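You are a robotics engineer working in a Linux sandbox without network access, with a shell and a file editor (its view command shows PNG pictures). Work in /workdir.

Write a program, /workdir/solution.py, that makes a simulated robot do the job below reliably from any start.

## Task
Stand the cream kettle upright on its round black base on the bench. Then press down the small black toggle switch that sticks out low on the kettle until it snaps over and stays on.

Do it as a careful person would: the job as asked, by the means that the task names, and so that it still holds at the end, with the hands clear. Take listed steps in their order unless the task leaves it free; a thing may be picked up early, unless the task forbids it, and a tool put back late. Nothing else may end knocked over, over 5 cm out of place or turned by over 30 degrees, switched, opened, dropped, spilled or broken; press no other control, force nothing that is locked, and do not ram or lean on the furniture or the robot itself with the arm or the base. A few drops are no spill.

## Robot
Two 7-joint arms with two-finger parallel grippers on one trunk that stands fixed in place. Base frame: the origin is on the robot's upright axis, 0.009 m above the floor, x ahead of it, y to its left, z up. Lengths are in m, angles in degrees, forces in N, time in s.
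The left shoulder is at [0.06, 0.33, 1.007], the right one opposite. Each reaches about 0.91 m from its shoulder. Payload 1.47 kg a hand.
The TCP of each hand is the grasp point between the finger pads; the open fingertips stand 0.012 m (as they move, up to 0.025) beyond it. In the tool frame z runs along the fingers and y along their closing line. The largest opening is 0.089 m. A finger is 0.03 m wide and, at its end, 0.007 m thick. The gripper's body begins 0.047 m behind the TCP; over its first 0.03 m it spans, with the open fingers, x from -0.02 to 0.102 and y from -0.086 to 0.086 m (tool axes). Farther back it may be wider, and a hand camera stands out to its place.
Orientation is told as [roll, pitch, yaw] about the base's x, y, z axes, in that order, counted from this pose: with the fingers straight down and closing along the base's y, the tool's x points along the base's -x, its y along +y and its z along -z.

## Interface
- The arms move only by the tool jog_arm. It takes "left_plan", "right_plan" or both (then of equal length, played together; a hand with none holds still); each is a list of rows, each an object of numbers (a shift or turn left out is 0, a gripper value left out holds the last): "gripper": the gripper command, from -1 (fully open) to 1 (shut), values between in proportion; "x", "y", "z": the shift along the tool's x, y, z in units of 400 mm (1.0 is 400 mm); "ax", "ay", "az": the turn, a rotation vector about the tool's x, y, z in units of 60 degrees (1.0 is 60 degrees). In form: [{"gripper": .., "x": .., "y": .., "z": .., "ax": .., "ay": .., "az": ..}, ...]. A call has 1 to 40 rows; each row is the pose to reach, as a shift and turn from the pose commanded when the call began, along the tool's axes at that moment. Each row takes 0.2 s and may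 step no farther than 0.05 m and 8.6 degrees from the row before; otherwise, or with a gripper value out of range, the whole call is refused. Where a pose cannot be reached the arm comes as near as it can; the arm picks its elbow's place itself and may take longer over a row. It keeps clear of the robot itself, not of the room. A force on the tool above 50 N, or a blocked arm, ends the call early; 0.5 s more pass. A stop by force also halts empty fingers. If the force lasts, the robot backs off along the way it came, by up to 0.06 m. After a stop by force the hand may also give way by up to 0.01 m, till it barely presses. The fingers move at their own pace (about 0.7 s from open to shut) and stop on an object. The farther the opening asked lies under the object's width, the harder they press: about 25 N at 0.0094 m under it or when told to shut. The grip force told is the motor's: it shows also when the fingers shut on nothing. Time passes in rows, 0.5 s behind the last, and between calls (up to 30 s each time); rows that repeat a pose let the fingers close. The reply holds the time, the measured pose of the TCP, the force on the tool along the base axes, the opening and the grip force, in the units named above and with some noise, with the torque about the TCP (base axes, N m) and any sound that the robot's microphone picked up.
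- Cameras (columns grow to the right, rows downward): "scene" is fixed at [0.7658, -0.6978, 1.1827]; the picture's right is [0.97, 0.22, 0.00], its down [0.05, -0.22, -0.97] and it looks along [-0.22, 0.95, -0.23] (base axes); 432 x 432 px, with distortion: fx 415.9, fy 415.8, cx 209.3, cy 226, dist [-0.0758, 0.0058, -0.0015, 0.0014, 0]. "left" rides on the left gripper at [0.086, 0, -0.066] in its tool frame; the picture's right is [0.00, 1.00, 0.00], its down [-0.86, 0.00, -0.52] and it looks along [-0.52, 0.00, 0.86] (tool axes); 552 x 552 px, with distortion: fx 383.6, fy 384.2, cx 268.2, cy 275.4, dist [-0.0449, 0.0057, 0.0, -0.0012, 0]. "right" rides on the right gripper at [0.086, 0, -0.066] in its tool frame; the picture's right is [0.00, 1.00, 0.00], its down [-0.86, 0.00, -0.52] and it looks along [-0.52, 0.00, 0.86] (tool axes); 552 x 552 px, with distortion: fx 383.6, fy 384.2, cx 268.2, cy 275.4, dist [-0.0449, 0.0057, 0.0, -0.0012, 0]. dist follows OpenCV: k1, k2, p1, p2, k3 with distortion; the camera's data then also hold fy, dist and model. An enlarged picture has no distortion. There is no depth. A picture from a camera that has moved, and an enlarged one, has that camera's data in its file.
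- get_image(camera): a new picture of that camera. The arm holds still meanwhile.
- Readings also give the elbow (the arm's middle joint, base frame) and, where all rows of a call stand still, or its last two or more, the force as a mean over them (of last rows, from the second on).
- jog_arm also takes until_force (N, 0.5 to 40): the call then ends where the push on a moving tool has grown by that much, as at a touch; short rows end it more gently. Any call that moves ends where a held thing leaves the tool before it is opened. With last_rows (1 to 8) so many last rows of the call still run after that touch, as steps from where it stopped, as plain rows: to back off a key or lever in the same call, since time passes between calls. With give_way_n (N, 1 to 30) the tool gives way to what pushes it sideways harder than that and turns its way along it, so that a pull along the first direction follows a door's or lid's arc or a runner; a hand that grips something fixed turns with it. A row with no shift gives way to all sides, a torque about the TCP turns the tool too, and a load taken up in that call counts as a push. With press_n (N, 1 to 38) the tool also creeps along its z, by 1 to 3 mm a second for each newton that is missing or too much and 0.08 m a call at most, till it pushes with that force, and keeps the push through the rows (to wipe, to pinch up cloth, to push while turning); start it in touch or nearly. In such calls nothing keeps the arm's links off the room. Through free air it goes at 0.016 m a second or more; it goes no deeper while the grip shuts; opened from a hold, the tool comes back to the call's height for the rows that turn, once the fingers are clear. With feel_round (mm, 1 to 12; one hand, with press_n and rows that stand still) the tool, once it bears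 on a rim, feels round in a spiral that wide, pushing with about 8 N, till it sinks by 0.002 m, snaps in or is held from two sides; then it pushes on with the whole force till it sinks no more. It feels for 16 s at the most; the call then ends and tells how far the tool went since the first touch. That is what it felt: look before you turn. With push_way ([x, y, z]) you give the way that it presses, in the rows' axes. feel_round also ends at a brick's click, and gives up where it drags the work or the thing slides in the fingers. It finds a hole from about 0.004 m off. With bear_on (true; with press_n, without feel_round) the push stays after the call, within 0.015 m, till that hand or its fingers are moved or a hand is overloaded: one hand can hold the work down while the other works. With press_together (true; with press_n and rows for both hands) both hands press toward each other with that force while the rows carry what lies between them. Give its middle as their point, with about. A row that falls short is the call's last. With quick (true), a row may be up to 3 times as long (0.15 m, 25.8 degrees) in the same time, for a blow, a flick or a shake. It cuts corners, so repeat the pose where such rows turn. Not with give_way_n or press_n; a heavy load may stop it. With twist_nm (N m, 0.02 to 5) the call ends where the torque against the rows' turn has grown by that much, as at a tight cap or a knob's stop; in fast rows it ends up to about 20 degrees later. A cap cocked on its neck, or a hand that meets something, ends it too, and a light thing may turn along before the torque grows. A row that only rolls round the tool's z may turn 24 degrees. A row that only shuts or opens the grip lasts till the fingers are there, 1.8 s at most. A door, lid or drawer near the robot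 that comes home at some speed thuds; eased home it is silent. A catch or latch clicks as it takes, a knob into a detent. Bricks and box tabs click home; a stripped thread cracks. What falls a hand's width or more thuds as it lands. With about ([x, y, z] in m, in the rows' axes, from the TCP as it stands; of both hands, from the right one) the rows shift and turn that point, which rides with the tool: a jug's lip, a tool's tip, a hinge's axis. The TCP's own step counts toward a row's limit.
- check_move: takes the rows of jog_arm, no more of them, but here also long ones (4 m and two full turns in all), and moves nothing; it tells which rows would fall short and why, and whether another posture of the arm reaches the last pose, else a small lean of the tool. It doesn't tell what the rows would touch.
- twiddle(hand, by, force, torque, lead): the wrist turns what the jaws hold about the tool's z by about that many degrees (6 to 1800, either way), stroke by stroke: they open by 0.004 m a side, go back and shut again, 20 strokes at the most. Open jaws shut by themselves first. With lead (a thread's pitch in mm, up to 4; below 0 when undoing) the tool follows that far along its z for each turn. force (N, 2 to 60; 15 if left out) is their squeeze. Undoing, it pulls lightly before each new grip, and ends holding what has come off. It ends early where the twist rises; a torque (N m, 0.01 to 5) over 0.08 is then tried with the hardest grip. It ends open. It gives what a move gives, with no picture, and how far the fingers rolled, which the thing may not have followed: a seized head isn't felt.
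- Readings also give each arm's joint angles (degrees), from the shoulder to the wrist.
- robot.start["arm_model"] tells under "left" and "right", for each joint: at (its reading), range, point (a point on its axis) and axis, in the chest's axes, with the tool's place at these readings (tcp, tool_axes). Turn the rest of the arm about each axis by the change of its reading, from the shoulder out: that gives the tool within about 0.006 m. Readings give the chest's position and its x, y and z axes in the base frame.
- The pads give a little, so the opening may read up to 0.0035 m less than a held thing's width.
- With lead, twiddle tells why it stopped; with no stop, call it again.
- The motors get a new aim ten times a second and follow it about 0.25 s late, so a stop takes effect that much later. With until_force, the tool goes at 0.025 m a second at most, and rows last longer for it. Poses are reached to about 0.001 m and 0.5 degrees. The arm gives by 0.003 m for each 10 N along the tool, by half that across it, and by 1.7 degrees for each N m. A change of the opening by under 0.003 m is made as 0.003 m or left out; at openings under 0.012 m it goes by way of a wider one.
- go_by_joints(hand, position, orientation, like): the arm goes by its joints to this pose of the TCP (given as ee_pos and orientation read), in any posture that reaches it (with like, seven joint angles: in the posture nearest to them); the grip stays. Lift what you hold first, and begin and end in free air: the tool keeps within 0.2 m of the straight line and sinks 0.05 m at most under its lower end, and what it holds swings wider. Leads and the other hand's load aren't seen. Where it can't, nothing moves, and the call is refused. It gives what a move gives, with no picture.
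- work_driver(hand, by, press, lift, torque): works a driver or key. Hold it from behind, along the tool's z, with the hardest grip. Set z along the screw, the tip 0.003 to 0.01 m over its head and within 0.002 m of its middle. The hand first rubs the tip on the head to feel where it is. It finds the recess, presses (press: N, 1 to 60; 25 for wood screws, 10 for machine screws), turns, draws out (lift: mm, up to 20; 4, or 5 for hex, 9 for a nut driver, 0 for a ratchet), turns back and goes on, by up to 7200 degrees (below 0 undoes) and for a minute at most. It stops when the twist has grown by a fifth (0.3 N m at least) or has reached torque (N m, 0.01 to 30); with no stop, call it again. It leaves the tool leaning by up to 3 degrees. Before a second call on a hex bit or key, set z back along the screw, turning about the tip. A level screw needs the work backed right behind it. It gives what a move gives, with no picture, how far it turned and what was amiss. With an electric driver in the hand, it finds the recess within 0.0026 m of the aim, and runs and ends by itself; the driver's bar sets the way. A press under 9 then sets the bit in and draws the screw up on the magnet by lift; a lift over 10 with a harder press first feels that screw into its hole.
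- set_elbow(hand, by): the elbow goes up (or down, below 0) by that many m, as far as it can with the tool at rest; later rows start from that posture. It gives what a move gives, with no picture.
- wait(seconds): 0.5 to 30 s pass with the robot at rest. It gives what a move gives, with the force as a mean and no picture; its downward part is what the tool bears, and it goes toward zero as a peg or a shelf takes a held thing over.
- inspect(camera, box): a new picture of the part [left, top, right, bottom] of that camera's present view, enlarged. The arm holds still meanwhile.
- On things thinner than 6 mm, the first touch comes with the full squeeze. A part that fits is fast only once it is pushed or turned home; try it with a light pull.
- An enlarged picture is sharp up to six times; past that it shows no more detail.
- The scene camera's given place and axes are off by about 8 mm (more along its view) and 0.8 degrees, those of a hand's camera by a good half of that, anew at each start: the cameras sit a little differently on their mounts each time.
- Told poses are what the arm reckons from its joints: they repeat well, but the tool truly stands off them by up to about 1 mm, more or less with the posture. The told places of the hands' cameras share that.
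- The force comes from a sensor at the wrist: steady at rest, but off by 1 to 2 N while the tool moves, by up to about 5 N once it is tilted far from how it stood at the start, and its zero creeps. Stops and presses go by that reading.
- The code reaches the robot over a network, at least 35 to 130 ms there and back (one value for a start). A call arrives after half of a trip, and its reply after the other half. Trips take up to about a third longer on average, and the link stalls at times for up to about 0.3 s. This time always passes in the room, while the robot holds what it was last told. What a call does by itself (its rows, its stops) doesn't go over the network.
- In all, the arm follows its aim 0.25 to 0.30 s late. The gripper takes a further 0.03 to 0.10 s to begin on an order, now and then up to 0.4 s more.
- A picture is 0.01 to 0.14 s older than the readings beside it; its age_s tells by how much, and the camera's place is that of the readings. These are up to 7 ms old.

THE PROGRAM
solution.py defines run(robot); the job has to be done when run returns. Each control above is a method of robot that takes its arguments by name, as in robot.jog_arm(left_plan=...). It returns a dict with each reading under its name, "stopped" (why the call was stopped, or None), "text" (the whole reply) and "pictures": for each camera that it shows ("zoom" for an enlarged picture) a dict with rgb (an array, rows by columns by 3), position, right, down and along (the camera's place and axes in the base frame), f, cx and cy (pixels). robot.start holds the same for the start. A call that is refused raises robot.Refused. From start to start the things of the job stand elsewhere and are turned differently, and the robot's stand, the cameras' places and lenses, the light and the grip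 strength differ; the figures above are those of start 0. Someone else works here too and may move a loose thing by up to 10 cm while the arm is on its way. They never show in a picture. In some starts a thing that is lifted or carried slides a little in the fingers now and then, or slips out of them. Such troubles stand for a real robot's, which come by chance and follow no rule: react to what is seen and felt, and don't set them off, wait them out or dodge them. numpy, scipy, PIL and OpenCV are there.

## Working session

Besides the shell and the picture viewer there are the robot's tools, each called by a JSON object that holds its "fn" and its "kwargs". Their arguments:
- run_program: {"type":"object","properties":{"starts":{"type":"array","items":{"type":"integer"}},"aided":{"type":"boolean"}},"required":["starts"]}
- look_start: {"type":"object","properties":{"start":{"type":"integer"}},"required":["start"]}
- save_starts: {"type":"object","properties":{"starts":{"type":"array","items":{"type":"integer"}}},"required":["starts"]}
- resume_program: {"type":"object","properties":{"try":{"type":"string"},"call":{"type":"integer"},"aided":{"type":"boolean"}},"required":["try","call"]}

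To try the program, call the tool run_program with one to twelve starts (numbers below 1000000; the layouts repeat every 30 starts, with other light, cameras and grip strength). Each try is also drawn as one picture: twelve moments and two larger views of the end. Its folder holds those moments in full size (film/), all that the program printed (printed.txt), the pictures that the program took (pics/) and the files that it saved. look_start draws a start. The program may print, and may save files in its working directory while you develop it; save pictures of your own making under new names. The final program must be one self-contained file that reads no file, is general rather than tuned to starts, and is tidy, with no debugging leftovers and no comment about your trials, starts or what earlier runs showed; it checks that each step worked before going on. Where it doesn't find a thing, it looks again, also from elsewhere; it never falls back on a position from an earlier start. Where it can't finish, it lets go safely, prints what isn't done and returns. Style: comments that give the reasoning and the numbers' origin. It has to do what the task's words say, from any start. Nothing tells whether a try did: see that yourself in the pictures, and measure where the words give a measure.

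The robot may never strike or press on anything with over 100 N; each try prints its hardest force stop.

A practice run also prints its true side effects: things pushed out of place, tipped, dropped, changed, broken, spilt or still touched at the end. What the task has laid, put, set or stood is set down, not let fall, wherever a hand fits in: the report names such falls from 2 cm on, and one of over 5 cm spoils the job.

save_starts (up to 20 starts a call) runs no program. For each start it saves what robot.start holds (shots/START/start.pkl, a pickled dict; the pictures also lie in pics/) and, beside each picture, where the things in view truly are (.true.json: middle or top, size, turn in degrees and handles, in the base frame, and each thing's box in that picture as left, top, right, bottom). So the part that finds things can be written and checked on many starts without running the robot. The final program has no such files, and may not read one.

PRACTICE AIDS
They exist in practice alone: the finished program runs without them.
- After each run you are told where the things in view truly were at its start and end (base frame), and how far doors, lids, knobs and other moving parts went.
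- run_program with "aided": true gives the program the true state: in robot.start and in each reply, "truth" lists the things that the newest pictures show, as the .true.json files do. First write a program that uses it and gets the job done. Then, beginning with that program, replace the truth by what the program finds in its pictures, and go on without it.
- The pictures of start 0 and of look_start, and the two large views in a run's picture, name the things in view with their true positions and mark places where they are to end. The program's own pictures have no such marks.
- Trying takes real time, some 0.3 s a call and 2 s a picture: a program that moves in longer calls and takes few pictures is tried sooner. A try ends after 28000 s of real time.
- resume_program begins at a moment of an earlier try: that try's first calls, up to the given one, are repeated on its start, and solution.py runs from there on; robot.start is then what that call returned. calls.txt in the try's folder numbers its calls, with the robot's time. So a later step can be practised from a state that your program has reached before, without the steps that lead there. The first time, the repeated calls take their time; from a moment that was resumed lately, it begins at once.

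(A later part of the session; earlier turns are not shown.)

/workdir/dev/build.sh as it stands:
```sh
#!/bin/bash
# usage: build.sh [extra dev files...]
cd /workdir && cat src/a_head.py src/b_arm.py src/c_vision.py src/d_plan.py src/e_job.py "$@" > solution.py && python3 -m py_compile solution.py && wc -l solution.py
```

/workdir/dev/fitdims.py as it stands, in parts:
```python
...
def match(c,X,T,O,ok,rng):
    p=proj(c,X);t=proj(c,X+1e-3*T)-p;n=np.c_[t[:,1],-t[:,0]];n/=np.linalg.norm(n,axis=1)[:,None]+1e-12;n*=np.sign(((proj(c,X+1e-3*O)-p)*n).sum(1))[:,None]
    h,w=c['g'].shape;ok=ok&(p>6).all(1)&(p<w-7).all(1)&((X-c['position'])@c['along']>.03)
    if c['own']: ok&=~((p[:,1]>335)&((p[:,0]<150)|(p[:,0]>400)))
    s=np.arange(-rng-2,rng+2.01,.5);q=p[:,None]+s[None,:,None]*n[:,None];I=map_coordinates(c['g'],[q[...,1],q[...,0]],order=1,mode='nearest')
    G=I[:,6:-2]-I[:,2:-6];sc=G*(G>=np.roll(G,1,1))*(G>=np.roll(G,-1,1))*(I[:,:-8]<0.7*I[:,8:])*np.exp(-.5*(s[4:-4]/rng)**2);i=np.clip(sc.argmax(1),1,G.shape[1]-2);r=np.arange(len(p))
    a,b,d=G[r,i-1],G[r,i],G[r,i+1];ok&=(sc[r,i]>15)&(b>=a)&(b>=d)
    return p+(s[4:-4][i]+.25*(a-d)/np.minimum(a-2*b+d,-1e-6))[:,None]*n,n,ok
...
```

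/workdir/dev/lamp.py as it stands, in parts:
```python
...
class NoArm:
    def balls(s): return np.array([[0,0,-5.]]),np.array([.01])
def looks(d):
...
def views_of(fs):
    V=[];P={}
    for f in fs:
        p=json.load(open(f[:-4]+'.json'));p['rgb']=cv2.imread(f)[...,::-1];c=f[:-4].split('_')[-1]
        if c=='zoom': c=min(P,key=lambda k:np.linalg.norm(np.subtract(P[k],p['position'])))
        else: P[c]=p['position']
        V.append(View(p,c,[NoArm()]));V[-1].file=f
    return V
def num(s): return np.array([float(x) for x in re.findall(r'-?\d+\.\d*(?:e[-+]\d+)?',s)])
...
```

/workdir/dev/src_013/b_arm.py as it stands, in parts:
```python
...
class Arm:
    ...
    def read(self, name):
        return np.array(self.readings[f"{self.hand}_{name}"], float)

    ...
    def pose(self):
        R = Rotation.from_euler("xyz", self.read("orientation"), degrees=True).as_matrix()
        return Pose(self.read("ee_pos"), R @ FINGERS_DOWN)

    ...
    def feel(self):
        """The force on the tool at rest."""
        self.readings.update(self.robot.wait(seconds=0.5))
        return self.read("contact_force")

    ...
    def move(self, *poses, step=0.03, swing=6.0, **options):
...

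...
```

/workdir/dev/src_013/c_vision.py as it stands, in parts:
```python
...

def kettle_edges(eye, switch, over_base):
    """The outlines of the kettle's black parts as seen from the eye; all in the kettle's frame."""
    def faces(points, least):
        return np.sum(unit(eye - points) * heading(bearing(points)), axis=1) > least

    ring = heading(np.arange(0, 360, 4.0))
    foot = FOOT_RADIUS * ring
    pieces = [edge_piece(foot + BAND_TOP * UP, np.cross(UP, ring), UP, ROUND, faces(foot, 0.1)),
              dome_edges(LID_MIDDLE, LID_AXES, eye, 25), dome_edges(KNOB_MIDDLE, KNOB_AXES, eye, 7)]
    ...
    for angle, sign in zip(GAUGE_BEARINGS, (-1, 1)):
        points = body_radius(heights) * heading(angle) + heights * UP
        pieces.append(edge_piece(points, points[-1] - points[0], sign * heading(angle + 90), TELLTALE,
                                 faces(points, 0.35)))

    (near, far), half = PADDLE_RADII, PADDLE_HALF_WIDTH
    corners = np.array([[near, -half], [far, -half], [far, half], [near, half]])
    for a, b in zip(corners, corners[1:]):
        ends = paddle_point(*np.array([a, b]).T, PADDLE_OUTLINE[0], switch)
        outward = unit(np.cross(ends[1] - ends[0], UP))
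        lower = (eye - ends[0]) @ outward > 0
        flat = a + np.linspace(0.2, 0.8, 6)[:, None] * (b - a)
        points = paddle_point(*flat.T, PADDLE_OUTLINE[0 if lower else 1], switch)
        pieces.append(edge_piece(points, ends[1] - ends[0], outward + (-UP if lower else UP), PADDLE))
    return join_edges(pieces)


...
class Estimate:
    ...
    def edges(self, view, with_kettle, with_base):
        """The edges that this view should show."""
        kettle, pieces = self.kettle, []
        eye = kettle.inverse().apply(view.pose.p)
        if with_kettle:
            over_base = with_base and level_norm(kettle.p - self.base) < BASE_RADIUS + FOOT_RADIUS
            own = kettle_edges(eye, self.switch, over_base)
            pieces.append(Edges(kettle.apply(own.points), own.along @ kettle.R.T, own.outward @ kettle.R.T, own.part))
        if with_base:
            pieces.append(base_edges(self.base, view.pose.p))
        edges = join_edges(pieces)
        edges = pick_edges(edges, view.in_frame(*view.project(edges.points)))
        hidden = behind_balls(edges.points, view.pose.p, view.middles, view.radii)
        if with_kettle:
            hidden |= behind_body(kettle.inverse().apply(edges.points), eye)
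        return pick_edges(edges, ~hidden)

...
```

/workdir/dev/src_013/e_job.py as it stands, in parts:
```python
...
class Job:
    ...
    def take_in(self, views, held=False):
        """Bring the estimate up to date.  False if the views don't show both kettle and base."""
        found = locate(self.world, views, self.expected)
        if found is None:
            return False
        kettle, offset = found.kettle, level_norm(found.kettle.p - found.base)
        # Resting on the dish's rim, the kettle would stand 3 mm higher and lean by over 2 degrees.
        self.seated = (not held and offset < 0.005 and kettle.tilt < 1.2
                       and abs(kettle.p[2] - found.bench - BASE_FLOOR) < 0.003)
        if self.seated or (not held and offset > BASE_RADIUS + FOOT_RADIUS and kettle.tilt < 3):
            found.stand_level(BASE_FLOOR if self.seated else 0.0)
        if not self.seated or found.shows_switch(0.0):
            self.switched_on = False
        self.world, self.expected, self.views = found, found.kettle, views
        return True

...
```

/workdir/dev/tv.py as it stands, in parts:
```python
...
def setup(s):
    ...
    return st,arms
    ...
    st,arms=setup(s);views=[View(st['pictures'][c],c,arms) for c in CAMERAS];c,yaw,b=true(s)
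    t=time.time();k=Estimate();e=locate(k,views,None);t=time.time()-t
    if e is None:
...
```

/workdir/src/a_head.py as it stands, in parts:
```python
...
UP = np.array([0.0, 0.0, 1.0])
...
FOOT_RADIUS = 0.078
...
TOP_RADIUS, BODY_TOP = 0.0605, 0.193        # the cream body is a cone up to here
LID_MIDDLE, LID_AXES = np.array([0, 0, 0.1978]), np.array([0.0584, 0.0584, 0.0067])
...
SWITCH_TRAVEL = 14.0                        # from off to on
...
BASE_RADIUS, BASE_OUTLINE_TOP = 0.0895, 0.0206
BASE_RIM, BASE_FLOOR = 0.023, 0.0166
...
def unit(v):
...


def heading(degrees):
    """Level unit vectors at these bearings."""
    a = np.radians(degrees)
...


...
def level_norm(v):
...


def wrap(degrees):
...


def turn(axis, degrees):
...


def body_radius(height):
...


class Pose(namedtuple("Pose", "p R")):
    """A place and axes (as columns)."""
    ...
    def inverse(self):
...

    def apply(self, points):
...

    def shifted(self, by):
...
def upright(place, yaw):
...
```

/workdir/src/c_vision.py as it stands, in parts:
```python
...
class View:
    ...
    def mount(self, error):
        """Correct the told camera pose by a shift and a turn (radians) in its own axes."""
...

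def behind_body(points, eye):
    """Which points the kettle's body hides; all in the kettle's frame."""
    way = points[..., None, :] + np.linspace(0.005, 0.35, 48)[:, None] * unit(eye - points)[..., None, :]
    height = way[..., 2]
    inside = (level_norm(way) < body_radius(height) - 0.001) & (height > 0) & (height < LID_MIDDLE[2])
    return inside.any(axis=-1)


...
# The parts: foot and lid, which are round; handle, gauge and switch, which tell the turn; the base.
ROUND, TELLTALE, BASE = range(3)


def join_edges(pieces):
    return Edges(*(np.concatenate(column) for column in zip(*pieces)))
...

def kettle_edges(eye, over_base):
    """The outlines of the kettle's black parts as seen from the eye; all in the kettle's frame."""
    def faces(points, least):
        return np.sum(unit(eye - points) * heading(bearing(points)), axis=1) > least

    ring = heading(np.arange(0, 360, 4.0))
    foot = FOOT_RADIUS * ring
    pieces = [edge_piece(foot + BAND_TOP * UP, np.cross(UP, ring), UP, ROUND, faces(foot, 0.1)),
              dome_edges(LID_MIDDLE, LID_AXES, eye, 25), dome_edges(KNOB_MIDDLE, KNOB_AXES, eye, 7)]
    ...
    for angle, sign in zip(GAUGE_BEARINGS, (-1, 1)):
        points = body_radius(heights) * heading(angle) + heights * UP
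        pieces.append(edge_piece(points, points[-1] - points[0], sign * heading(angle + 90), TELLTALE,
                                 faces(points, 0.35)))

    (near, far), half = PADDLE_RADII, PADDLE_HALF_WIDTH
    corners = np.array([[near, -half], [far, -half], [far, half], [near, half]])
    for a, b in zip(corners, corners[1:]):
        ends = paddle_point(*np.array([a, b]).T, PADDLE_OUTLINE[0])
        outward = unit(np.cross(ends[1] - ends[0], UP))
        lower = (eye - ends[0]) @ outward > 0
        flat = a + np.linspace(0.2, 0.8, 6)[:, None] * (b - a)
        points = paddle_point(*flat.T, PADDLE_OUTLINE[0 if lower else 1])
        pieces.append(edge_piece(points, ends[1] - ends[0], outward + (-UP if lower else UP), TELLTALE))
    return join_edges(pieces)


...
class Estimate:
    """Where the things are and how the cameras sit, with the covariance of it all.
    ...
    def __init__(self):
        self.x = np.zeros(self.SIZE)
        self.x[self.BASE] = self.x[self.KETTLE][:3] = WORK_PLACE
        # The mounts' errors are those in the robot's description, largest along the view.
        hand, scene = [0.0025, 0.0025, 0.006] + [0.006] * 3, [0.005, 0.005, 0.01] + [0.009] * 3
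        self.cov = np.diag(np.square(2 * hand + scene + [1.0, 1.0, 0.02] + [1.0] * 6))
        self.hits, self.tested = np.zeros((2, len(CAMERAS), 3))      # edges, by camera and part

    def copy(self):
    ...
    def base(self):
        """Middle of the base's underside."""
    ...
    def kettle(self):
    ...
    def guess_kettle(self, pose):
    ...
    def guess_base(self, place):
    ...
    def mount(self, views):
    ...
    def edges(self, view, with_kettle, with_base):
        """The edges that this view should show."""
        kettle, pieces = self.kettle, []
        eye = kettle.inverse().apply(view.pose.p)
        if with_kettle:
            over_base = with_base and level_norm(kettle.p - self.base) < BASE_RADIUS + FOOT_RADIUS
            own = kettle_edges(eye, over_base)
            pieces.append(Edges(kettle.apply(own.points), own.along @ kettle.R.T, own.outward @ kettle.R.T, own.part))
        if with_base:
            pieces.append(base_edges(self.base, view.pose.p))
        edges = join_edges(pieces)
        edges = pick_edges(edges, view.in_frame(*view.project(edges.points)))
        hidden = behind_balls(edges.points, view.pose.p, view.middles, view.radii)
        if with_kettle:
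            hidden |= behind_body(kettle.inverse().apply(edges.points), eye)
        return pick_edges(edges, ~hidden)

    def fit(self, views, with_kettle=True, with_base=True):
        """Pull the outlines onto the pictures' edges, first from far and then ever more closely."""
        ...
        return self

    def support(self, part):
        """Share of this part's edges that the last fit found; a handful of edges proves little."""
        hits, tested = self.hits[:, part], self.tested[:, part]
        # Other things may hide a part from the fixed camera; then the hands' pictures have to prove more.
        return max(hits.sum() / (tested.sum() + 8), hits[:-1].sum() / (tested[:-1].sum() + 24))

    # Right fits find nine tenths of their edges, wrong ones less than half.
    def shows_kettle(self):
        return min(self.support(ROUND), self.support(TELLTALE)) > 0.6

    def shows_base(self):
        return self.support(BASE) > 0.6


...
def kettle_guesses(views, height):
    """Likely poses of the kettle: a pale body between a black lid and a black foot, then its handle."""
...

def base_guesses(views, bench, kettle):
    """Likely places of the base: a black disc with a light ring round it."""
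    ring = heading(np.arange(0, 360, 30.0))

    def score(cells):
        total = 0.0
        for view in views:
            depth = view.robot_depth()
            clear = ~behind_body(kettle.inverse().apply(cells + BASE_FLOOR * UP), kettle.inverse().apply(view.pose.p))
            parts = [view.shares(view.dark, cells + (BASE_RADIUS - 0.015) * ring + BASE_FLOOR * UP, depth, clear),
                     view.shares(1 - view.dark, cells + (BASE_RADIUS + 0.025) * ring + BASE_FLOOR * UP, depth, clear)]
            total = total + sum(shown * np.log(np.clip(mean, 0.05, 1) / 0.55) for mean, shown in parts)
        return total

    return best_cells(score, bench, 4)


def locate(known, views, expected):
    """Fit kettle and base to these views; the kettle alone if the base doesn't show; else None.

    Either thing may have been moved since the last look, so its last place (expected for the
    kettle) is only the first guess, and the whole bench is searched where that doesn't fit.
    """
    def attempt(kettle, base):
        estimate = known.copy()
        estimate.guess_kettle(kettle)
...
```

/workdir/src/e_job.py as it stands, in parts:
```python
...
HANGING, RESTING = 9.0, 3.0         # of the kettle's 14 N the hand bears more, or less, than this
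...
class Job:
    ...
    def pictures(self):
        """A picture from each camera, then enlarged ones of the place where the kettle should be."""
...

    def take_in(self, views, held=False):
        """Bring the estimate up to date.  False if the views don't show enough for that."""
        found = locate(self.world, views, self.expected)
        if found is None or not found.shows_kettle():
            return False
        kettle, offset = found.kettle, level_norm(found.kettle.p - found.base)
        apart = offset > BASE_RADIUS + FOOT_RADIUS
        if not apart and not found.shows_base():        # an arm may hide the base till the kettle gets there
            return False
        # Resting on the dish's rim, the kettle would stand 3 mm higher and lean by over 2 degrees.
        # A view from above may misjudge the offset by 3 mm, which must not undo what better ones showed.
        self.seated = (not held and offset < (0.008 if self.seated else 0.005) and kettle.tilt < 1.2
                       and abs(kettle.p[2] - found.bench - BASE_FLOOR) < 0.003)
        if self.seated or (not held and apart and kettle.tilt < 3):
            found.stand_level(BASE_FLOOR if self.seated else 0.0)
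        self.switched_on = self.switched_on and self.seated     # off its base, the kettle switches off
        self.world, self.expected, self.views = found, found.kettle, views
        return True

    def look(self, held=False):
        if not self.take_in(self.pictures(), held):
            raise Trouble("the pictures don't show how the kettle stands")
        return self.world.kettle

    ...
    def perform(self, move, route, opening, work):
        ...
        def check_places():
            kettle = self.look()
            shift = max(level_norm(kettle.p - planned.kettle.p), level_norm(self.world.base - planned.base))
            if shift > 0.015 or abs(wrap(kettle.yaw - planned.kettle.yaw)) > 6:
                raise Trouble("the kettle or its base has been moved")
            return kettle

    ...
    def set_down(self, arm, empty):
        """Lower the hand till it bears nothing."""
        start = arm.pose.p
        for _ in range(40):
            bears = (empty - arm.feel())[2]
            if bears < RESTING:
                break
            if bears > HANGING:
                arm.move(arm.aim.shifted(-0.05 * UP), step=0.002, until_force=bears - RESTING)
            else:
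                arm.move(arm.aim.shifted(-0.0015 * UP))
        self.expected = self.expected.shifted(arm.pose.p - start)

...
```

View /tmp/m.png

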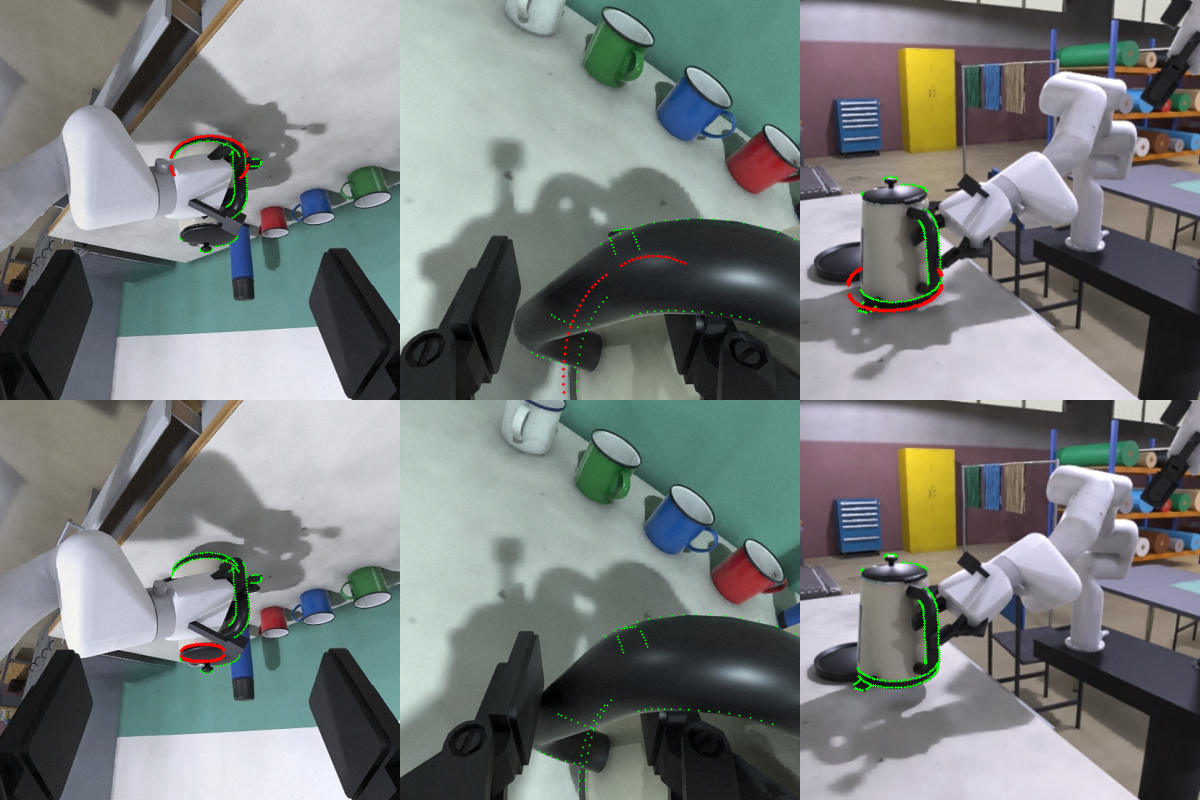

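```bash
cd /workdir && python3 - <<'EOF'
def sub(f,a,b):
    s=open(f).read();assert s.count(a)==1,(f,a,s.count(a));open(f,'w').write(s.replace(a,b))
v,j='src/c_vision.py','src/e_job.py'
sub(v,'''def behind_body(points, eye):
    """Which points the kettle's body hides; all in the kettle's frame."""''','''def behind_body(points, eye, margin=-0.001):
    """Which points the kettle's body hides, if it is this much wider and its lid higher; all in its frame."""''')
sub(v,'''    inside = (level_norm(way) < body_radius(height) - 0.001) & (height > 0) & (height < LID_MIDDLE[2])''',
'''    inside = (level_norm(way) < body_radius(height) + margin) & (height > 0) & (height < LID_MIDDLE[2] + 2 * margin)''')
sub(v,'''            hidden |= behind_body(kettle.inverse().apply(edges.points), eye)''','''            # The kettle's foot and lid are black and round too, and must not pass for the base.
            margin = np.where(edges.part == BASE, 0.004, -0.001)[:, None]
            hidden |= behind_body(kettle.inverse().apply(edges.points), eye, margin)''')
sub(v,'hits.sum() / (tested.sum() + 8)','hits.sum() / (tested.sum() + 24)')
sub(j,'''        start = arm.pose.p
        for _ in range(40):
            bears = (empty - arm.feel())[2]
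            if bears < RESTING:
                break
            if bears > HANGING:
                arm.move(arm.aim.shifted(-0.05 * UP), step=0.002, until_force=bears - RESTING)
            else:
                arm.move(arm.aim.shifted(-0.0015 * UP))
''','''        start, touched = arm.pose.p, False
        for _ in range(40):
            bears = (empty - arm.feel())[2]
            if bears < RESTING:
                break
            if touched or bears < HANGING:      # a stop by force backs off a little, so the rest goes in small steps
                arm.move(arm.aim.shifted(-0.0015 * UP))
            else:
                touched = not arm.move(arm.aim.shifted(-0.05 * UP), step=0.002, until_force=bears - RESTING)
''')
EOF
cat > dev/replay.py <<'EOF'
exec(open('dev/lamp.py').read().split("if __name__=='__main__'")[0])
rng=np.random.default_rng(0);errs=[];sups=[];n=0
for d in sorted(glob.glob(sys.argv[1])):
    st,arms=setup(int(d.split('start')[1])%30);rd=arms[0].readings;A=iter(looks(d));known=None
    NoArm=lambda: types.SimpleNamespace(balls=lambda:tuple(np.concatenate(p) for p in zip(*(a.balls() for a in arms))))
    for l in open(d+'/log.txt'):
        m=re.match(r"\s*#(\d+) t(\S+) (\w+) (\w+) .* w(\S+) g\S+ q(\[.*?\])", l)
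        if m: rd[m[4]+'_joint angles']=eval(m[6]);rd[m[4]+'_width']=float(m[5])
        if l.startswith('LOOK') and not l.startswith('LOOK #0 '):
            fs,(_,t)=next(A);V=views_of(fs);n+=1
            K=(num(l.split(' K[')[1].split(']')[0])-(num(t.split('K[')[1].split(']')[0]) if 'FAILED' in l else 0))/1000;yaw=float(l.split('yaw ')[1].split()[0]);rel=num(t.split('true rel[')[1].split(']')[0])/1000
            if known is None: known=Estimate();known.x[known.BASE]=K-rel
            e=locate(known,V,upright(K+rng.normal(0,.003,3),yaw+rng.normal(0,2)))
            if e is None: print(d[5:],l.split()[1],'no kettle');continue
            known=e;err=level_norm(e.kettle.p-e.base-rel)*1000;s=[e.support(k) for k in range(3)]
            if not e.shows_base(): print(d[5:],l.split()[1],'no base',round(level_norm(rel),2),end=' | ')
            else:
                errs.append(err);sups.append(s)
                if err>7: print(d[5:],l.split()[1],'ERR',err.round(),np.round(s,2),end=' | ')
print('\n',n,np.percentile(errs,[50,90,99]),np.percentile(sups,[0,1,50],axis=0).round(2).tolist())
EOF
export OMP_NUM_THREADS=1; (python3 dev/replay.py 'runs/01[367]*' > /tmp/r1.txt & python3 dev/replay.py 'runs/01[45]*' > /tmp/r2.txt; wait); cat /tmp/r1.txt /tmp/r2.txt
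```

```text
013_start10 #116 no kettle
013_start6 #30 no base 0.28 | 013_start6 #63 no base 0.28 | 013_start6 #72 no base 0.28 | 016_start1 #63 no kettle
016_start1 #72 no kettle
016_start1 #78 no kettle
016_start7 #103 no kettle
017_start2 #55 ERR 21.0 [0.77 0.89 0.87] | 017_start5 #121 no kettle
017_start8 #81 no base 0.18 | 017_start8 #106 no base 0.17 | 017_start8 #113 no base 0.17 | 017_start8 #122 no base 0.17 | 017_start8 #137 ERR 490.0 [0.82 0.89 0.62] | 017_start8 #162 no base 0.17 | 017_start8 #169 no base 0.17 | 017_start8 #178 ERR 542.0 [0.82 0.87 0.62] | 017_start8 #264 no base 0.18 | 017_start8 #289 no base 0.18 | 017_start8 #296 no base 0.18 | 017_start8 #305 no base 0.17 | 017_start8 #318 no base 0.18 | 017_start8 #343 no base 0.18 | 017_start8 #350 no base 0.18 | 017_start8 #359 no base 0.17 | 017_start8 #386 no kettle
017_start8 #414 no kettle

 428 [1.02 2.1  3.71] [[0.6, 0.62, 0.62], [0.64, 0.68, 0.73], [0.81, 0.89, 0.87]]
015_start40 #70 no kettle
015_start58 #23 no base 0.37 | 015_start58 #30 no base 0.37 | 
 351 [0.87 2.14 3.42] [[0.62, 0.61, 0.62], [0.66, 0.68, 0.69], [0.83, 0.88, 0.86]]
```

```bash
cd /workdir && python3 - <<'EOF'
s=open('dev/replay.py').read()
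s=s.replace("""            e=locate(known,V,upright(K+rng.normal(0,.003,3),yaw+rng.normal(0,2)))
            if e is None: print(d[5:],l.split()[1],'no kettle');continue""","""            rng=np.random.default_rng(int(l.split()[1][1:]));g=upright(K+rng.normal(0,.004,3),yaw+rng.normal(0,3));e=locate(known,V,g)
            if e is None:
                e=known.copy();e.guess_kettle(g);e.guess_base(known.base);e.fit(V)
                print(d[5:],l.split()[1],'no kettle','true tilt',t.split('tilt ')[1].split()[0],'fit tilt %.1f'%e.kettle.tilt,((e.kettle.p-e.base-rel)*1000).round(),'g',((g.p-K)*1000).round(),frac(e));continue""")
s=s.replace("np.round(s,2),end=' | ')","frac(e))").replace("rng=np.random.default_rng(0);","frac=lambda e:' '.join(','.join('%d/%d'%(a,b) for a,b in zip(h,t)) for h,t in zip(e.hits,e.tested));")
s=s.replace("print(d[5:],l.split()[1],'no base',round(level_norm(rel),2),end=' | ')","nb.append((d[5:],round(float(level_norm(rel)),2)))").replace("errs=[];","errs=[];nb=[];")+"print(sorted(set(nb)),len(nb))\n"
open('dev/replay.py','w').write(s)
EOF
export OMP_NUM_THREADS=1; (python3 dev/replay.py 'runs/01[367]*' > /tmp/r1.txt & python3 dev/replay.py 'runs/01[45]*' > /tmp/r2.txt; wait); cat /tmp/r1.txt /tmp/r2.txt
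```

```text
013_start10 #116 no kettle true tilt 0 fit tilt 3.0 [-1.  4. -1.] g [-3.  0.  4.] 107/128,2/25,130/134 46/61,37/56,116/130 16/37,42/57,30/35
013_start5 #55 no kettle true tilt 0 fit tilt 3.3 [-0.  4. -1.] g [  3. -12.  -1.] 3/3,0/22,1/1 56/76,42/88,124/134 72/95,90/118,142/142
016_start1 #63 no kettle true tilt 16 fit tilt 3.1 [-2. 15. -2.] g [ 3.  9. -7.] 31/50,22/107,131/134 22/70,24/122,138/155 37/89,9/102,101/102
016_start1 #72 no kettle true tilt 16 fit tilt 3.4 [4. 9. 6.] g [-4. -0.  2.] 0/14,31/57,53/57 16/57,30/146,118/131 24/103,5/120,87/98
016_start1 #78 no kettle true tilt 16 fit tilt 5.3 [ 5. 17. -2.] g [-3.  2. -2.] 4/25,18/39,51/53 19/62,24/144,121/135 41/73,16/86,91/102
016_start2 #47 no kettle true tilt 1 fit tilt 2.2 [ 1. -1. -1.] g [-3.  0. -8.] 4/5,2/8,18/23 63/81,0/17,103/115 78/114,107/158,84/84
016_start7 #103 no kettle true tilt 1 fit tilt 1.3 [-1. -1.  1.] g [ 4. -5.  3.] 58/86,99/106,120/127 3/4,45/47,8/12 72/111,184/193,136/143
017_start2 #55 ERR 19.0 0/8,16/25,61/69 102/110,126/126,117/123 88/120,107/159,90/90
017_start5 #121 no kettle true tilt 4 fit tilt 4.1 [-0.  0.  1.] g [-1. -2.  1.] 68/103,140/149,97/97 3/3,43/47,2/2 70/120,68/70,110/110
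017_start8 #178 ERR 543.0 122/131,64/66,71/89 6/8,35/40,0/0 131/153,121/122,0/0
017_start8 #386 no kettle true tilt 14 fit tilt 5.4 [6. 5. 4.] g [-7.  5.  1.] 27/88,10/87,128/133 0/9,6/41,2/2 24/41,47/87,141/151
017_start8 #408 no kettle true tilt 14 fit tilt 1.8 [ 11. -10.  -7.] g [ -2. -10.  -9.] 28/73,14/104,116/119 3/12,20/64,2/2 1/10,8/39,78/80
017_start8 #414 no kettle true tilt 14 fit tilt 2.3 [16. -3.  6.] g [-6. -3.  4.] 25/66,30/43,120/123 0/1,4/17,1/5 13/22,5/37,80/84

 428 [1.03 2.13 3.69] [[0.6, 0.62, 0.63], [0.62, 0.66, 0.74], [0.81, 0.89, 0.87]]
[('013_start6', 0.28), ('017_start8', 0.17), ('017_start8', 0.18)] 18
015_start40 #70 no kettle true tilt 0 fit tilt 0.2 [-0. -0.  1.] g [-0. -4.  4.] 103/121,1/3,130/139 4/5,41/43,3/4 67/74,41/114,122/130
015_start56 #55 no kettle true tilt 1 fit tilt 0.6 [ 3.  1. -1.] g [  3. -12.  -1.] 0/4,22/24,4/12 68/69,4/39,78/86 93/136,40/75,117/117

 351 [0.87 2.14 3.4 ] [[0.62, 0.62, 0.62], [0.66, 0.67, 0.7], [0.83, 0.88, 0.86]]
[('015_start58', 0.37)] 2
```

```bash
cd /workdir && python3 - <<'EOF'
def sub(f,a,b):
    s=open(f).read();assert s.count(a)==1,(f,a,s.count(a));open(f,'w').write(s.replace(a,b))
v,j='src/c_vision.py','src/e_job.py'
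sub(v,'''    way = points[..., None, :] + np.linspace(0.005, 0.35, 48)[:, None] * unit(eye - points)[..., None, :]
''','''    rays = unit(eye - points)
    # Only the stretch of each ray next to the body's middle can lie in it.
    nearest = np.sum((BODY_TOP / 2 * UP - points) * rays, axis=-1, keepdims=True)
    spans = np.maximum(nearest + np.linspace(-0.13, 0.13, 36), 0.005)
    way = points[..., None, :] + spans[..., None] * rays[..., None, :]
''')
sub(v,'def kettle_edges(eye, over_base):','def kettle_edges(eye, switch, over_base):')
sub(v,'PADDLE_OUTLINE[0])','PADDLE_OUTLINE[0], switch)')
sub(v,'else 1])','else 1], switch)')
sub(v,'own = kettle_edges(eye, over_base)','own = kettle_edges(eye, self.switch, over_base)')
sub(v,'''        self.hits, self.tested = np.zeros(''','''        self.switch = 0.0                   # how far the switch is taken to be down
        self.hits, self.tested = np.zeros(''')
sub(v,'''    # Right fits find nine tenths of their edges, wrong ones less than half.
    def shows_kettle(self):
        return min(self.support(ROUND), self.support(TELLTALE)) > 0.6

    def shows_base(self):
        return self.support(BASE) > 0.6
''','''    def kettle_support(self):
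        return min(self.support(ROUND), self.support(TELLTALE))

    def shows_kettle(self):
        return self.kettle_support() > FAIR_FIT

    def shows_base(self):
        """A plain ring is easier to mistake than the kettle, so it has to fit better."""
        return self.support(BASE) > (FAIR_FIT + SURE_FIT) / 2
''')
sub(v,'''ROUND, TELLTALE, BASE = range(3)
''','''ROUND, TELLTALE, BASE = range(3)
# Right fits find eight tenths of their edges, fewer where black lies on black; wrong ones less than half.
FAIR_FIT, SURE_FIT = 0.5, 0.7
''')
s=open(v).read();s=s[:s.index('def locate(')]+'''def locate(known, views, expected, switch):
    """Fit kettle and base to these views; the kettle alone if the base doesn't show; else None.

    Either thing may have been moved since the last look, so its last place (expected for the
    kettle) is only the first guess, and the whole bench is searched where that doesn't fit.
    """
    def attempt(kettle, base):
        estimate = known.copy()
        estimate.switch = switch
        estimate.guess_kettle(kettle)
        estimate.guess_base(known.base if base is None else base)
        return estimate.fit(views, with_base=base is not None)

    def kettle_candidates():
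        if expected is not None:
            yield expected
            for lean in (5, 13):            # sagged in the grip, or resting on the edge of the base
                for axis in heading(np.arange(0, 360, 45.0)):
                    yield Pose(expected.p, turn(axis, lean) @ turn(UP, expected.yaw))
        for rise in (0.0, BASE_FLOOR, -0.015):
            known.mount(views)
            yield from list(kettle_guesses(views, known.bench + rise))

    best = Estimate()
    for guess in kettle_candidates():
        best = max(best, attempt(guess, None if expected is None else known.base), key=Estimate.kettle_support)
        if best.kettle_support() > SURE_FIT:
            break
    if not best.shows_kettle():
        return None
    if best.shows_base():
        return best
    known.mount(views)
    for base in [*base_guesses(views, known.bench, best.kettle), best.kettle.p]:
        estimate = attempt(best.kettle, base)
        if estimate.shows_kettle() and estimate.shows_base():
            return estimate
    estimate = attempt(best.kettle, None)
    return estimate if estimate.shows_kettle() else None


'''
open(v,'w').write(s)
sub(j,'''    def take_in(self, views, held=False):''','''    def take_in(self, views, held=False, pressed=False):''')
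sub(j,'''        found = locate(self.world, views, self.expected)
        if found is None or not found.shows_kettle():''','''        found = locate(self.world, views, self.expected, SWITCH_TRAVEL if pressed or self.switched_on else 0.0)
        if found is None:''')
sub(j,'''        apart = offset > BASE_RADIUS + FOOT_RADIUS
        if not apart and not found.shows_base():        # an arm may hide the base till the kettle gets there
''','''        if offset < FOOT_RADIUS and not found.shows_base():     # an arm may hide it till the kettle gets there
''')
sub(j,'(not held and apart and','(not held and offset > BASE_RADIUS + FOOT_RADIUS and')
sub(j,'''    def look(self, held=False):
        if not self.take_in(self.pictures(), held):''','''    def look(self, **state):
        if not self.take_in(self.pictures(), **state):''')
sub(j,'''        kettle = self.look()
        self.switched_on = lamp''','''        kettle = self.look(pressed=True)
        self.switched_on = lamp''')
sub('dev/replay.py','e=locate(known,V,g)','t0=time.time();e=locate(known,V,g,14. if "sw 14" in t else 0.);tm.append(time.time()-t0)')
sub('dev/replay.py','errs=[];','errs=[];tm=[];')
sub('dev/replay.py','if err>7:','if err>5 or abs(e.kettle.tilt-float(t.split("tilt ")[1].split()[0]))>1.3:')
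sub('dev/replay.py',"'ERR',err.round(),","'ERR',err.round(),'tilt %.1f'%e.kettle.tilt,t.split('tilt ')[1].split()[0],")
open('dev/replay.py','a').write("print('time',np.percentile(tm,[50,90,99,100]).round(1).tolist())\n")
sub('dev/tv.py','locate(k,views,None)','locate(k,views,None,0.)')
EOF
export OMP_NUM_THREADS=1; (python3 dev/replay.py 'runs/01[367]*' > /tmp/r1.txt & python3 dev/replay.py 'runs/01[45]*' > /tmp/r2.txt; wait); cat /tmp/r1.txt /tmp/r2.txt
```

```text
017_start2 #55 ERR 19.0 tilt 11.3 12 0/8,16/25,61/69 102/110,126/126,117/123 88/120,107/159,90/90
017_start5 #150 ERR 1.0 tilt 1.6 0 77/106,115/161,113/117 4/4,28/38,8/18 96/118,83/85,111/114
017_start8 #386 no kettle true tilt 14 fit tilt 5.3 [6. 5. 4.] g [-7.  5.  1.] 25/88,10/88,128/133 0/9,5/39,3/3 24/42,45/87,141/151

 428 [0.95 2.07 3.42] [[0.59, 0.67, 0.73], [0.64, 0.72, 0.76], [0.81, 0.9, 0.87]]
[('013_start6', 0.28), ('017_start8', 0.17), ('017_start8', 0.18)] 19
time [0.1, 1.1, 6.9, 7.4]

 351 [0.85 2.15 3.33] [[0.63, 0.61, 0.62], [0.67, 0.71, 0.69], [0.83, 0.9, 0.86]]
[('015_start58', 0.37)] 2
time [0.1, 0.2, 6.6, 7.0]
```

```bash
cd /workdir && python3 - <<'EOF'
def sub(f,a,b):
    s=open(f).read();assert s.count(a)==1,(f,a,s.count(a));open(f,'w').write(s.replace(a,b))
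v,j='src/c_vision.py','src/e_job.py'
sub(v,'''        """A plain ring is easier to mistake than the kettle, so it has to fit better."""
        return self.support(BASE) > (FAIR_FIT + SURE_FIT) / 2''','''        return self.support(BASE) > FAIR_FIT''')
sub(v,'''    def kettle_candidates():
        if expected is not None:
            yield expected
            for lean in (5, 13):            # sagged in the grip, or resting on the edge of the base
                for axis in heading(np.arange(0, 360, 45.0)):
                    yield Pose(expected.p, turn(axis, lean) @ turn(UP, expected.yaw))
        for rise in (0.0, BASE_FLOOR, -0.015):
            known.mount(views)
            yield from list(kettle_guesses(views, known.bench + rise))
''','''    def kettle_candidates():
        if expected is not None:
            yield from [expected, *leaning_guesses(expected)]
        for rise in (0.0, BASE_FLOOR, -0.015):
            known.mount(views)
            yield from list(kettle_guesses(views, known.bench + rise))
        yield from leaning_guesses(best.kettle)
        yield best.kettle
''')
sub(v,'''def base_guesses(''','''def leaning_guesses(kettle):
    """The kettle at this place as it may have sagged in the grip, or come to rest on the base's edge."""
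    return [Pose(kettle.p, turn(axis, lean) @ turn(UP, kettle.yaw))
            for lean in (5, 13) for axis in heading(np.arange(0, 360, 45.0))]


def base_guesses(''')
sub(v,'''        if estimate.shows_kettle() and estimate.shows_base():
            return estimate
''','''        if estimate.shows_kettle() and estimate.support(BASE) > SURE_FIT:       # a plain ring is easily mistaken
            return estimate
''')
sub(j,'''        if offset < FOOT_RADIUS and not found.shows_base():     # an arm may hide it till the kettle gets there
''','''        # An arm may hide the base, but it has to show while the kettle is being set onto it.
        if offset < FOOT_RADIUS and not self.seated and not found.shows_base():
''')
EOF
export OMP_NUM_THREADS=1; (python3 dev/replay.py 'runs/01[67]*' > /tmp/r1.txt & python3 dev/tv.py > /tmp/r2.txt; wait); cat /tmp/r1.txt; awk '{printf "%s %s %s %s %s | ", $1, $2, $(NF-2), $(NF-1), $NF}' /tmp/r2.txt; dev/build.sh dev/wrap.py dev/e21.py
```

```text
017_start2 #55 ERR 19.0 tilt 11.3 12 0/8,16/25,61/69 102/110,126/126,117/123 88/120,107/159,90/90
017_start5 #150 ERR 1.0 tilt 1.6 0 77/106,115/161,113/117 4/4,28/38,8/18 96/118,83/85,111/114
017_start8 #386 ERR 7.0 tilt 14.2 14 105/127,124/124,127/132 10/10,53/57,2/3 36/36,167/173,138/151

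 246 [0.94 2.02 4.06] [[0.59, 0.71, 0.73], [0.62, 0.76, 0.76], [0.8, 0.89, 0.87]]
[('017_start8', 0.17), ('017_start8', 0.18)] 16
time [0.1, 1.1, 8.5, 8.8]
0 0.7s 0.81 0.85 0.90 | 1 2.9s 0.83 0.80 0.87 | 2 0.6s 0.78 0.83 0.90 | 3 0.6s 0.82 0.90 0.89 | 4 0.6s 0.78 0.87 0.89 | 5 0.6s 0.77 0.80 0.90 | 6 0.6s 0.76 0.78 0.89 | 7 0.6s 0.78 0.85 0.86 | 8 0.6s 0.86 0.83 0.86 | 9 0.6s 0.79 0.90 0.89 | 10 0.6s 0.82 0.84 0.87 | 11 0.6s 0.84 0.89 0.83 | 12 0.6s 0.85 0.79 0.91 | 13 0.6s 0.80 0.88 0.86 | 14 0.6s 0.80 0.75 0.89 | 15 1.5s 0.83 0.83 0.88 | 16 3.1s 0.84 0.70 0.89 | 17 0.5s 0.81 0.83 0.89 | 18 0.7s 0.84 0.79 0.87 | 19 0.6s 0.83 0.82 0.88 | 20 0.5s 0.81 0.89 0.91 | 21 0.6s 0.79 0.89 0.86 | 22 0.5s 0.86 0.80 0.90 | 23 0.5s 0.78 0.86 0.88 | 24 0.5s 0.82 0.84 0.85 | 25 0.6s 0.80 0.90 0.91 | 26 0.5s 0.77 0.86 0.87 | 27 0.8s 0.79 0.72 0.00 | 28 0.6s 0.77 0.86 0.77 | 29 0.6s 0.81 0.89 0.91 | 1512 solution.py
```

{"fn": "run_program", "kwargs": {"starts": [8,31,32,35,37,33], "aided": true}}

```text
start 8: the program ran to its end; ended at 208 s after 147 calls; force stops 0; side effects: none; picture: runs/018_start8/film.png
truly, at the start (base frame, m): kettle middle [0.7, -0.027, 0.945], turned 88.0 degrees; kettle base top [0.782, -0.354, 0.864], turned -96.0 degrees; kettle switch middle [0.797, -0.007, 0.87], turned to -0.0 degrees (shut 0.0, open 14.0); kettle lid middle [0.698, -0.055, 1.046], turned to -0.0 degrees (shut 0.0, open 82.0)
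truly, at the end (base frame, m): kettle middle [0.762, -0.335, 0.961], turned 140.0 degrees; kettle switch middle [0.805, -0.246, 0.876], turned to 14.0 degrees (shut 0.0, open 14.0); kettle lid middle [0.783, -0.353, 1.062], turned to -0.0 degrees (shut 0.0, open 82.0); kettle base middle [0.782, -0.354, 0.859], turned 84.0 degrees
truly, parts that move: kettle switch turns from 0 (shut) to 14 (open) degrees: -0 at the start, -0 to 14 on the way, 14 at the end; kettle lid turns from 0 (shut) to 82 (open) degrees: -0 at the start, -0 to -0 on the way, -0 at the end; tea bench right drawer slides from 0 (shut) to 370 (open) mm: 69.3 at the start, 69.3 to 69.3 on the way, 69.3 at the end
Done: the kettle stands on its base and its switch is on.

start 31: the program ran to its end; ended at 211 s after 177 calls; force stops 0; side effects: none; picture: runs/018_start31/film.png
truly, at the start (base frame, m): kettle middle [0.742, 0.073, 0.948], turned -171.0 degrees; kettle base top [0.753, -0.17, 0.867], turned -103.0 degrees; kettle switch middle [0.703, 0.164, 0.872], turned to -0.0 degrees (shut 0.0, open 14.0)
truly, at the end (base frame, m): kettle middle [0.723, -0.196, 0.964], turned -140.0 degrees; kettle switch middle [0.644, -0.138, 0.879], turned to 14.0 degrees (shut 0.0, open 14.0); kettle lid middle [0.745, -0.179, 1.065], turned to -0.0 degrees (shut 0.0, open 82.0); kettle base middle [0.748, -0.175, 0.862], turned 80.0 degrees
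truly, parts that move: kettle switch turns from 0 (shut) to 14 (open) degrees: -0 at the start, -0 to 14 on the way, 14 at the end; kettle lid turns from 0 (shut) to 82 (open) degrees: -0 at the start, -0 to -0 on the way, -0 at the end; tea bench right drawer slides from 0 (shut) to 370 (open) mm: 33.5 at the start, 33.5 to 33.5 on the way, 33.5 at the end
Looking again: the kettle has slipped out or is caught.
Done: the kettle stands on its base and its switch is on.

start 32: the program ran to its end; ended at 224 s after 178 calls; force stops 0; side effects: none; picture: runs/018_start32/film.png
truly, at the start (base frame, m): kettle middle [0.692, 0.178, 0.948], turned -114.0 degrees; kettle base top [0.714, -0.121, 0.867], turned 98.0 degrees; kettle switch middle [0.594, 0.195, 0.872], turned to -0.0 degrees (shut 0.0, open 14.0); kettle lid middle [0.704, 0.203, 1.049], turned to -0.0 degrees (shut 0.0, open 82.0)
truly, at the end (base frame, m): kettle middle [0.689, -0.142, 0.964], turned -140.0 degrees; kettle switch middle [0.61, -0.084, 0.879], turned to 14.0 degrees (shut 0.0, open 14.0); kettle lid middle [0.711, -0.124, 1.065], turned to -0.0 degrees (shut 0.0, open 82.0); kettle base middle [0.714, -0.122, 0.861], turned -82.0 degrees
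truly, parts that move: kettle switch turns from 0 (shut) to 14 (open) degrees: -0 at the start, -0 to 14 on the way, 14 at the end; kettle lid turns from 0 (shut) to 82 (open) degrees: -0 at the start, -0 to -0 on the way, -0 at the end; tea bench right drawer slides from 0 (shut) to 370 (open) mm: 50.6 at the start, 50.6 to 50.6 on the way, 50.6 at the end
Looking again: the kettle has slipped out or is caught.
Done: the kettle stands on its base and its switch is on.

start 35: the program ran to its end; ended at 211 s after 202 calls; force stops 0; side effects: none; picture: runs/018_start35/film.png
truly, at the start (base frame, m): kettle middle [0.674, 0.135, 0.946], turned -156.0 degrees; kettle base top [0.776, -0.133, 0.865], turned 97.0 degrees; kettle switch middle [0.613, 0.213, 0.87], turned to -0.0 degrees (shut 0.0, open 14.0); kettle lid middle [0.7, 0.145, 1.047], turned to -0.0 degrees (shut 0.0, open 82.0)
truly, at the end (base frame, m): kettle middle [0.748, -0.148, 0.962], turned -149.0 degrees; kettle switch middle [0.678, -0.079, 0.877], turned to 14.0 degrees (shut 0.0, open 14.0); kettle lid middle [0.772, -0.134, 1.063], turned to -0.0 degrees (shut 0.0, open 82.0); kettle base middle [0.775, -0.134, 0.86], turned -82.0 degrees
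truly, parts that move: kettle switch turns from 0 (shut) to 14 (open) degrees: -0 at the start, -0 to 14 on the way, 14 at the end; kettle lid turns from 0 (shut) to 82 (open) degrees: -0 at the start, -0 to -0 on the way, -0 at the end; tea bench right drawer slides from 0 (shut) to 370 (open) mm: 43.2 at the start, 43.2 to 43.2 on the way, 43.2 at the end
Looking again: the kettle has slipped out or is caught.
Done: the kettle stands on its base and its switch is on.

start 37: the program ran to its end; ended at 215 s after 190 calls; force stops 0; side effects: none; picture: runs/018_start37/film.png
truly, at the start (base frame, m): kettle middle [0.642, -0.018, 0.943], turned -165.0 degrees; kettle base top [0.729, -0.295, 0.862], turned -92.0 degrees; kettle switch middle [0.594, 0.069, 0.867], turned to -0.0 degrees (shut 0.0, open 14.0); kettle lid middle [0.669, -0.011, 1.044], turned to -0.0 degrees (shut 0.0, open 82.0)
truly, at the end (base frame, m): kettle middle [0.703, -0.312, 0.959], turned -151.0 degrees; kettle switch middle [0.636, -0.24, 0.874], turned to 14.0 degrees (shut 0.0, open 14.0); kettle lid middle [0.728, -0.298, 1.06], turned to -0.0 degrees (shut 0.0, open 82.0); kettle base middle [0.729, -0.295, 0.856], turned 87.0 degrees
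truly, parts that move: kettle switch turns from 0 (shut) to 14 (open) degrees: -0 at the start, -0 to 14 on the way, 14 at the end; kettle lid turns from 0 (shut) to 82 (open) degrees: -0 at the start, -0 to -0 on the way, -0 at the end; tea bench right drawer slides from 0 (shut) to 370 (open) mm: 0 at the start, 0 to 0 on the way, 0 at the end
Looking again: the kettle has slid in the grip.
Done: the kettle stands on its base and its switch is on.

start 33: the program ran to its end; ended at 218 s after 181 calls; force stops 0; side effects: none; picture: runs/018_start33/film.png
truly, at the start (base frame, m): kettle middle [0.755, 0.273, 0.951], turned -127.0 degrees; kettle base top [0.635, -0.037, 0.87], turned 166.0 degrees; kettle switch middle [0.664, 0.312, 0.875], turned to -0.0 degrees (shut 0.0, open 14.0); kettle base middle [0.635, -0.037, 0.865], turned -14.0 degrees
truly, at the end (base frame, m): kettle middle [0.606, -0.055, 0.967], turned -150.0 degrees; kettle switch middle [0.538, 0.016, 0.882], turned to 14.0 degrees (shut 0.0, open 14.0); kettle lid middle [0.631, -0.042, 1.068], turned to -0.0 degrees (shut 0.0, open 82.0); kettle base middle [0.635, -0.038, 0.865], turned -14.0 degrees
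truly, parts that move: kettle switch turns from 0 (shut) to 14 (open) degrees: -0 at the start, -0 to 14 on the way, 14 at the end; kettle lid turns from 0 (shut) to 82 (open) degrees: -0 at the start, -0 to -0 on the way, -0 at the end; tea bench right drawer slides from 0 (shut) to 370 (open) mm: 0 at the start, 0 to 0 on the way, 0 at the end
Done: the kettle stands on its base and its switch is on.
```

```bash
cd /workdir && python3 dev/sum.py 'runs/018*' | sed -E 's/\(#[0-9]+ (off|stop)[^)]*\)/*/g' | cut -c1-200; cp -r src dev/src_018; dev/build.sh; cp solution.py dev/solution_018_clean.py
```

```text
018_start8  true rel[ 4.2 -1.3 15.6] tilt 0 sw 14.0 lid -0.0 
   carry r d10 plan 0.22: 0.22 0.39 0.48 0.53 * 0.59 0.63 0.57 0.62 0.61 
   press r d45 plan 1.00: 1.00 [#131 click 4.4]
018_start31  true rel[-0.8 0.3 15.6] tilt 0 sw 14.0 lid -0.0 
   carry l d10 plan 0.68: 0.66 0.79 0.89 * 0.99 0.78 * !TROUBLE the kettle has slipped out or is caught 
   carry r d10 plan 0.82: 0.61 0.64 0.63 0.78 
   press l d45 plan 1.00: 1.00 [#161 click 6.2]
018_start32  true rel[-1.1 0.3 15.5] tilt 0 sw 14.0 lid -0.0 
   carry l d22 plan 0.85: 0.82 0.89 1.00 0.70 * !TROUBLE the kettle has slipped out or is caught 
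   carry r d10 plan 0.69: 0.66 0.52 0.53 * 0.48 0.62 
   press l d45 plan 1.00: 1.00 [#162 click 7.4]
018_start33  true rel[-1.7 -1.3 15.6] tilt 0 sw 14.0 lid -0.0 
   carry l d22 plan 0.78: 0.77 0.90 1.00 * 
   carry l d10 plan 0.65: 0.59 0.58 0.59 0.65 0.75 
   press l d45 plan 1.00: 0.87 * [#165 click 1.1]
018_start35  true rel[-0.9 1.5 15.6] tilt 0 sw 14.0 lid -0.0 
   carry l d22 plan 0.70: 0.66 0.70 0.85 0.97 * 1.00 1.00 0.93 0.37 !TROUBLE the kettle has slipped out or is caught 
   carry l d10 plan 0.60: 0.58 0.72 0.62 0.64 
   press l d45 plan 1.00: 1.00 [#186 click 6.0]
018_start37  true rel[ 1.5 -1.5 15.6] tilt 0 sw 14.0 lid -0.0 
   carry r d10 plan 0.90: 0.89 0.89 0.99 * !TROUBLE the kettle has slid in the grip 
   carry r d10 plan 0.44: 0.42 0.53 0.73 0.83 0.82 
   press l d45 plan 1.00: 1.00 [#174 click 5.2]
1418 solution.py
```

```bash
cd /workdir && cat > dev/moved.py <<'EOF'
exec(open('dev/lamp.py').read().split("if __name__=='__main__'")[0])
import collections
rng=np.random.default_rng(1);C=collections.Counter();what=sys.argv[2];t00=time.time()
for d in sorted(glob.glob(sys.argv[1])):
    if time.time()-t00>500: break
    st,arms=setup(int(d.split('start')[1])%30);rd=arms[0].readings;A=iter(looks(d));known=None;i=0
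    NoArm=lambda: types.SimpleNamespace(balls=lambda:tuple(np.concatenate(p) for p in zip(*(a.balls() for a in arms))))
    for l in open(d+'/log.txt'):
        m=re.match(r"\s*#(\d+) t(\S+) (\w+) (\w+) .* w(\S+) g\S+ q(\[.*?\])", l)
        if m: rd[m[4]+'_joint angles']=eval(m[6]);rd[m[4]+'_width']=float(m[5])
        if l.startswith('LOOK') and not l.startswith('LOOK #0 '):
            fs,(_,t)=next(A);i+=1
            K=num(l.split(' K[')[1].split(']')[0])/1000;yaw=float(l.split('yaw ')[1].split()[0]);rel=num(t.split('true rel[')[1].split(']')[0])/1000
            if level_norm(rel)<.1 and rel[2]<.03 or what=='kettle' and rel[2]>.01: break
            V=views_of(fs)
            if known is None: known=Estimate();known.x[known.BASE]=K-rel
            known=locate(known,V,upright(K,yaw),0.);k2=known.copy();s=rng.uniform(.02,.1)*heading(rng.uniform(0,360))
            if what=='base': k2.x[k2.BASE]+=s
            e=locate(k2,V,upright(K+s,yaw+rng.uniform(-25,25)) if what=='kettle' else upright(K,yaw),0.)
            if e is None: r='no kettle'
            elif what=='base' and not e.shows_base(): r='no base'
            elif level_norm(e.kettle.p-e.base-rel)>.007 or abs(wrap(e.kettle.yaw-yaw))>3: r='WRONG'
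            else: r='ok'
            C[r]+=1
            if r!='ok': print(d[9:],i,r,(level_norm(e.kettle.p-e.base-rel).round(3),round(e.support(2),2)) if r=='WRONG' else '',end=' | ')
print(C)
EOF
export OMP_NUM_THREADS=1; (python3 dev/moved.py 'runs/01[45]*' kettle > /tmp/r1.txt & python3 dev/moved.py 'runs/01[45]*' base > /tmp/r2.txt; wait); cat /tmp/r1.txt /tmp/r2.txt
```

```text
start57 4 no kettle  | Counter({'ok': 103, 'no kettle': 1})
start30 7 WRONG (np.float64(0.024), np.float64(0.6)) | start38 5 no base  | start43 5 no base  | start44 3 WRONG (np.float64(0.019), np.float64(0.51)) | start47 10 WRONG (np.float64(0.017), np.float64(0.56)) | start58 3 no base  | start58 4 no base  | Counter({'ok': 179, 'no base': 4, 'WRONG': 3})<string>:499: RuntimeWarning: invalid value encountered in sqrt
```

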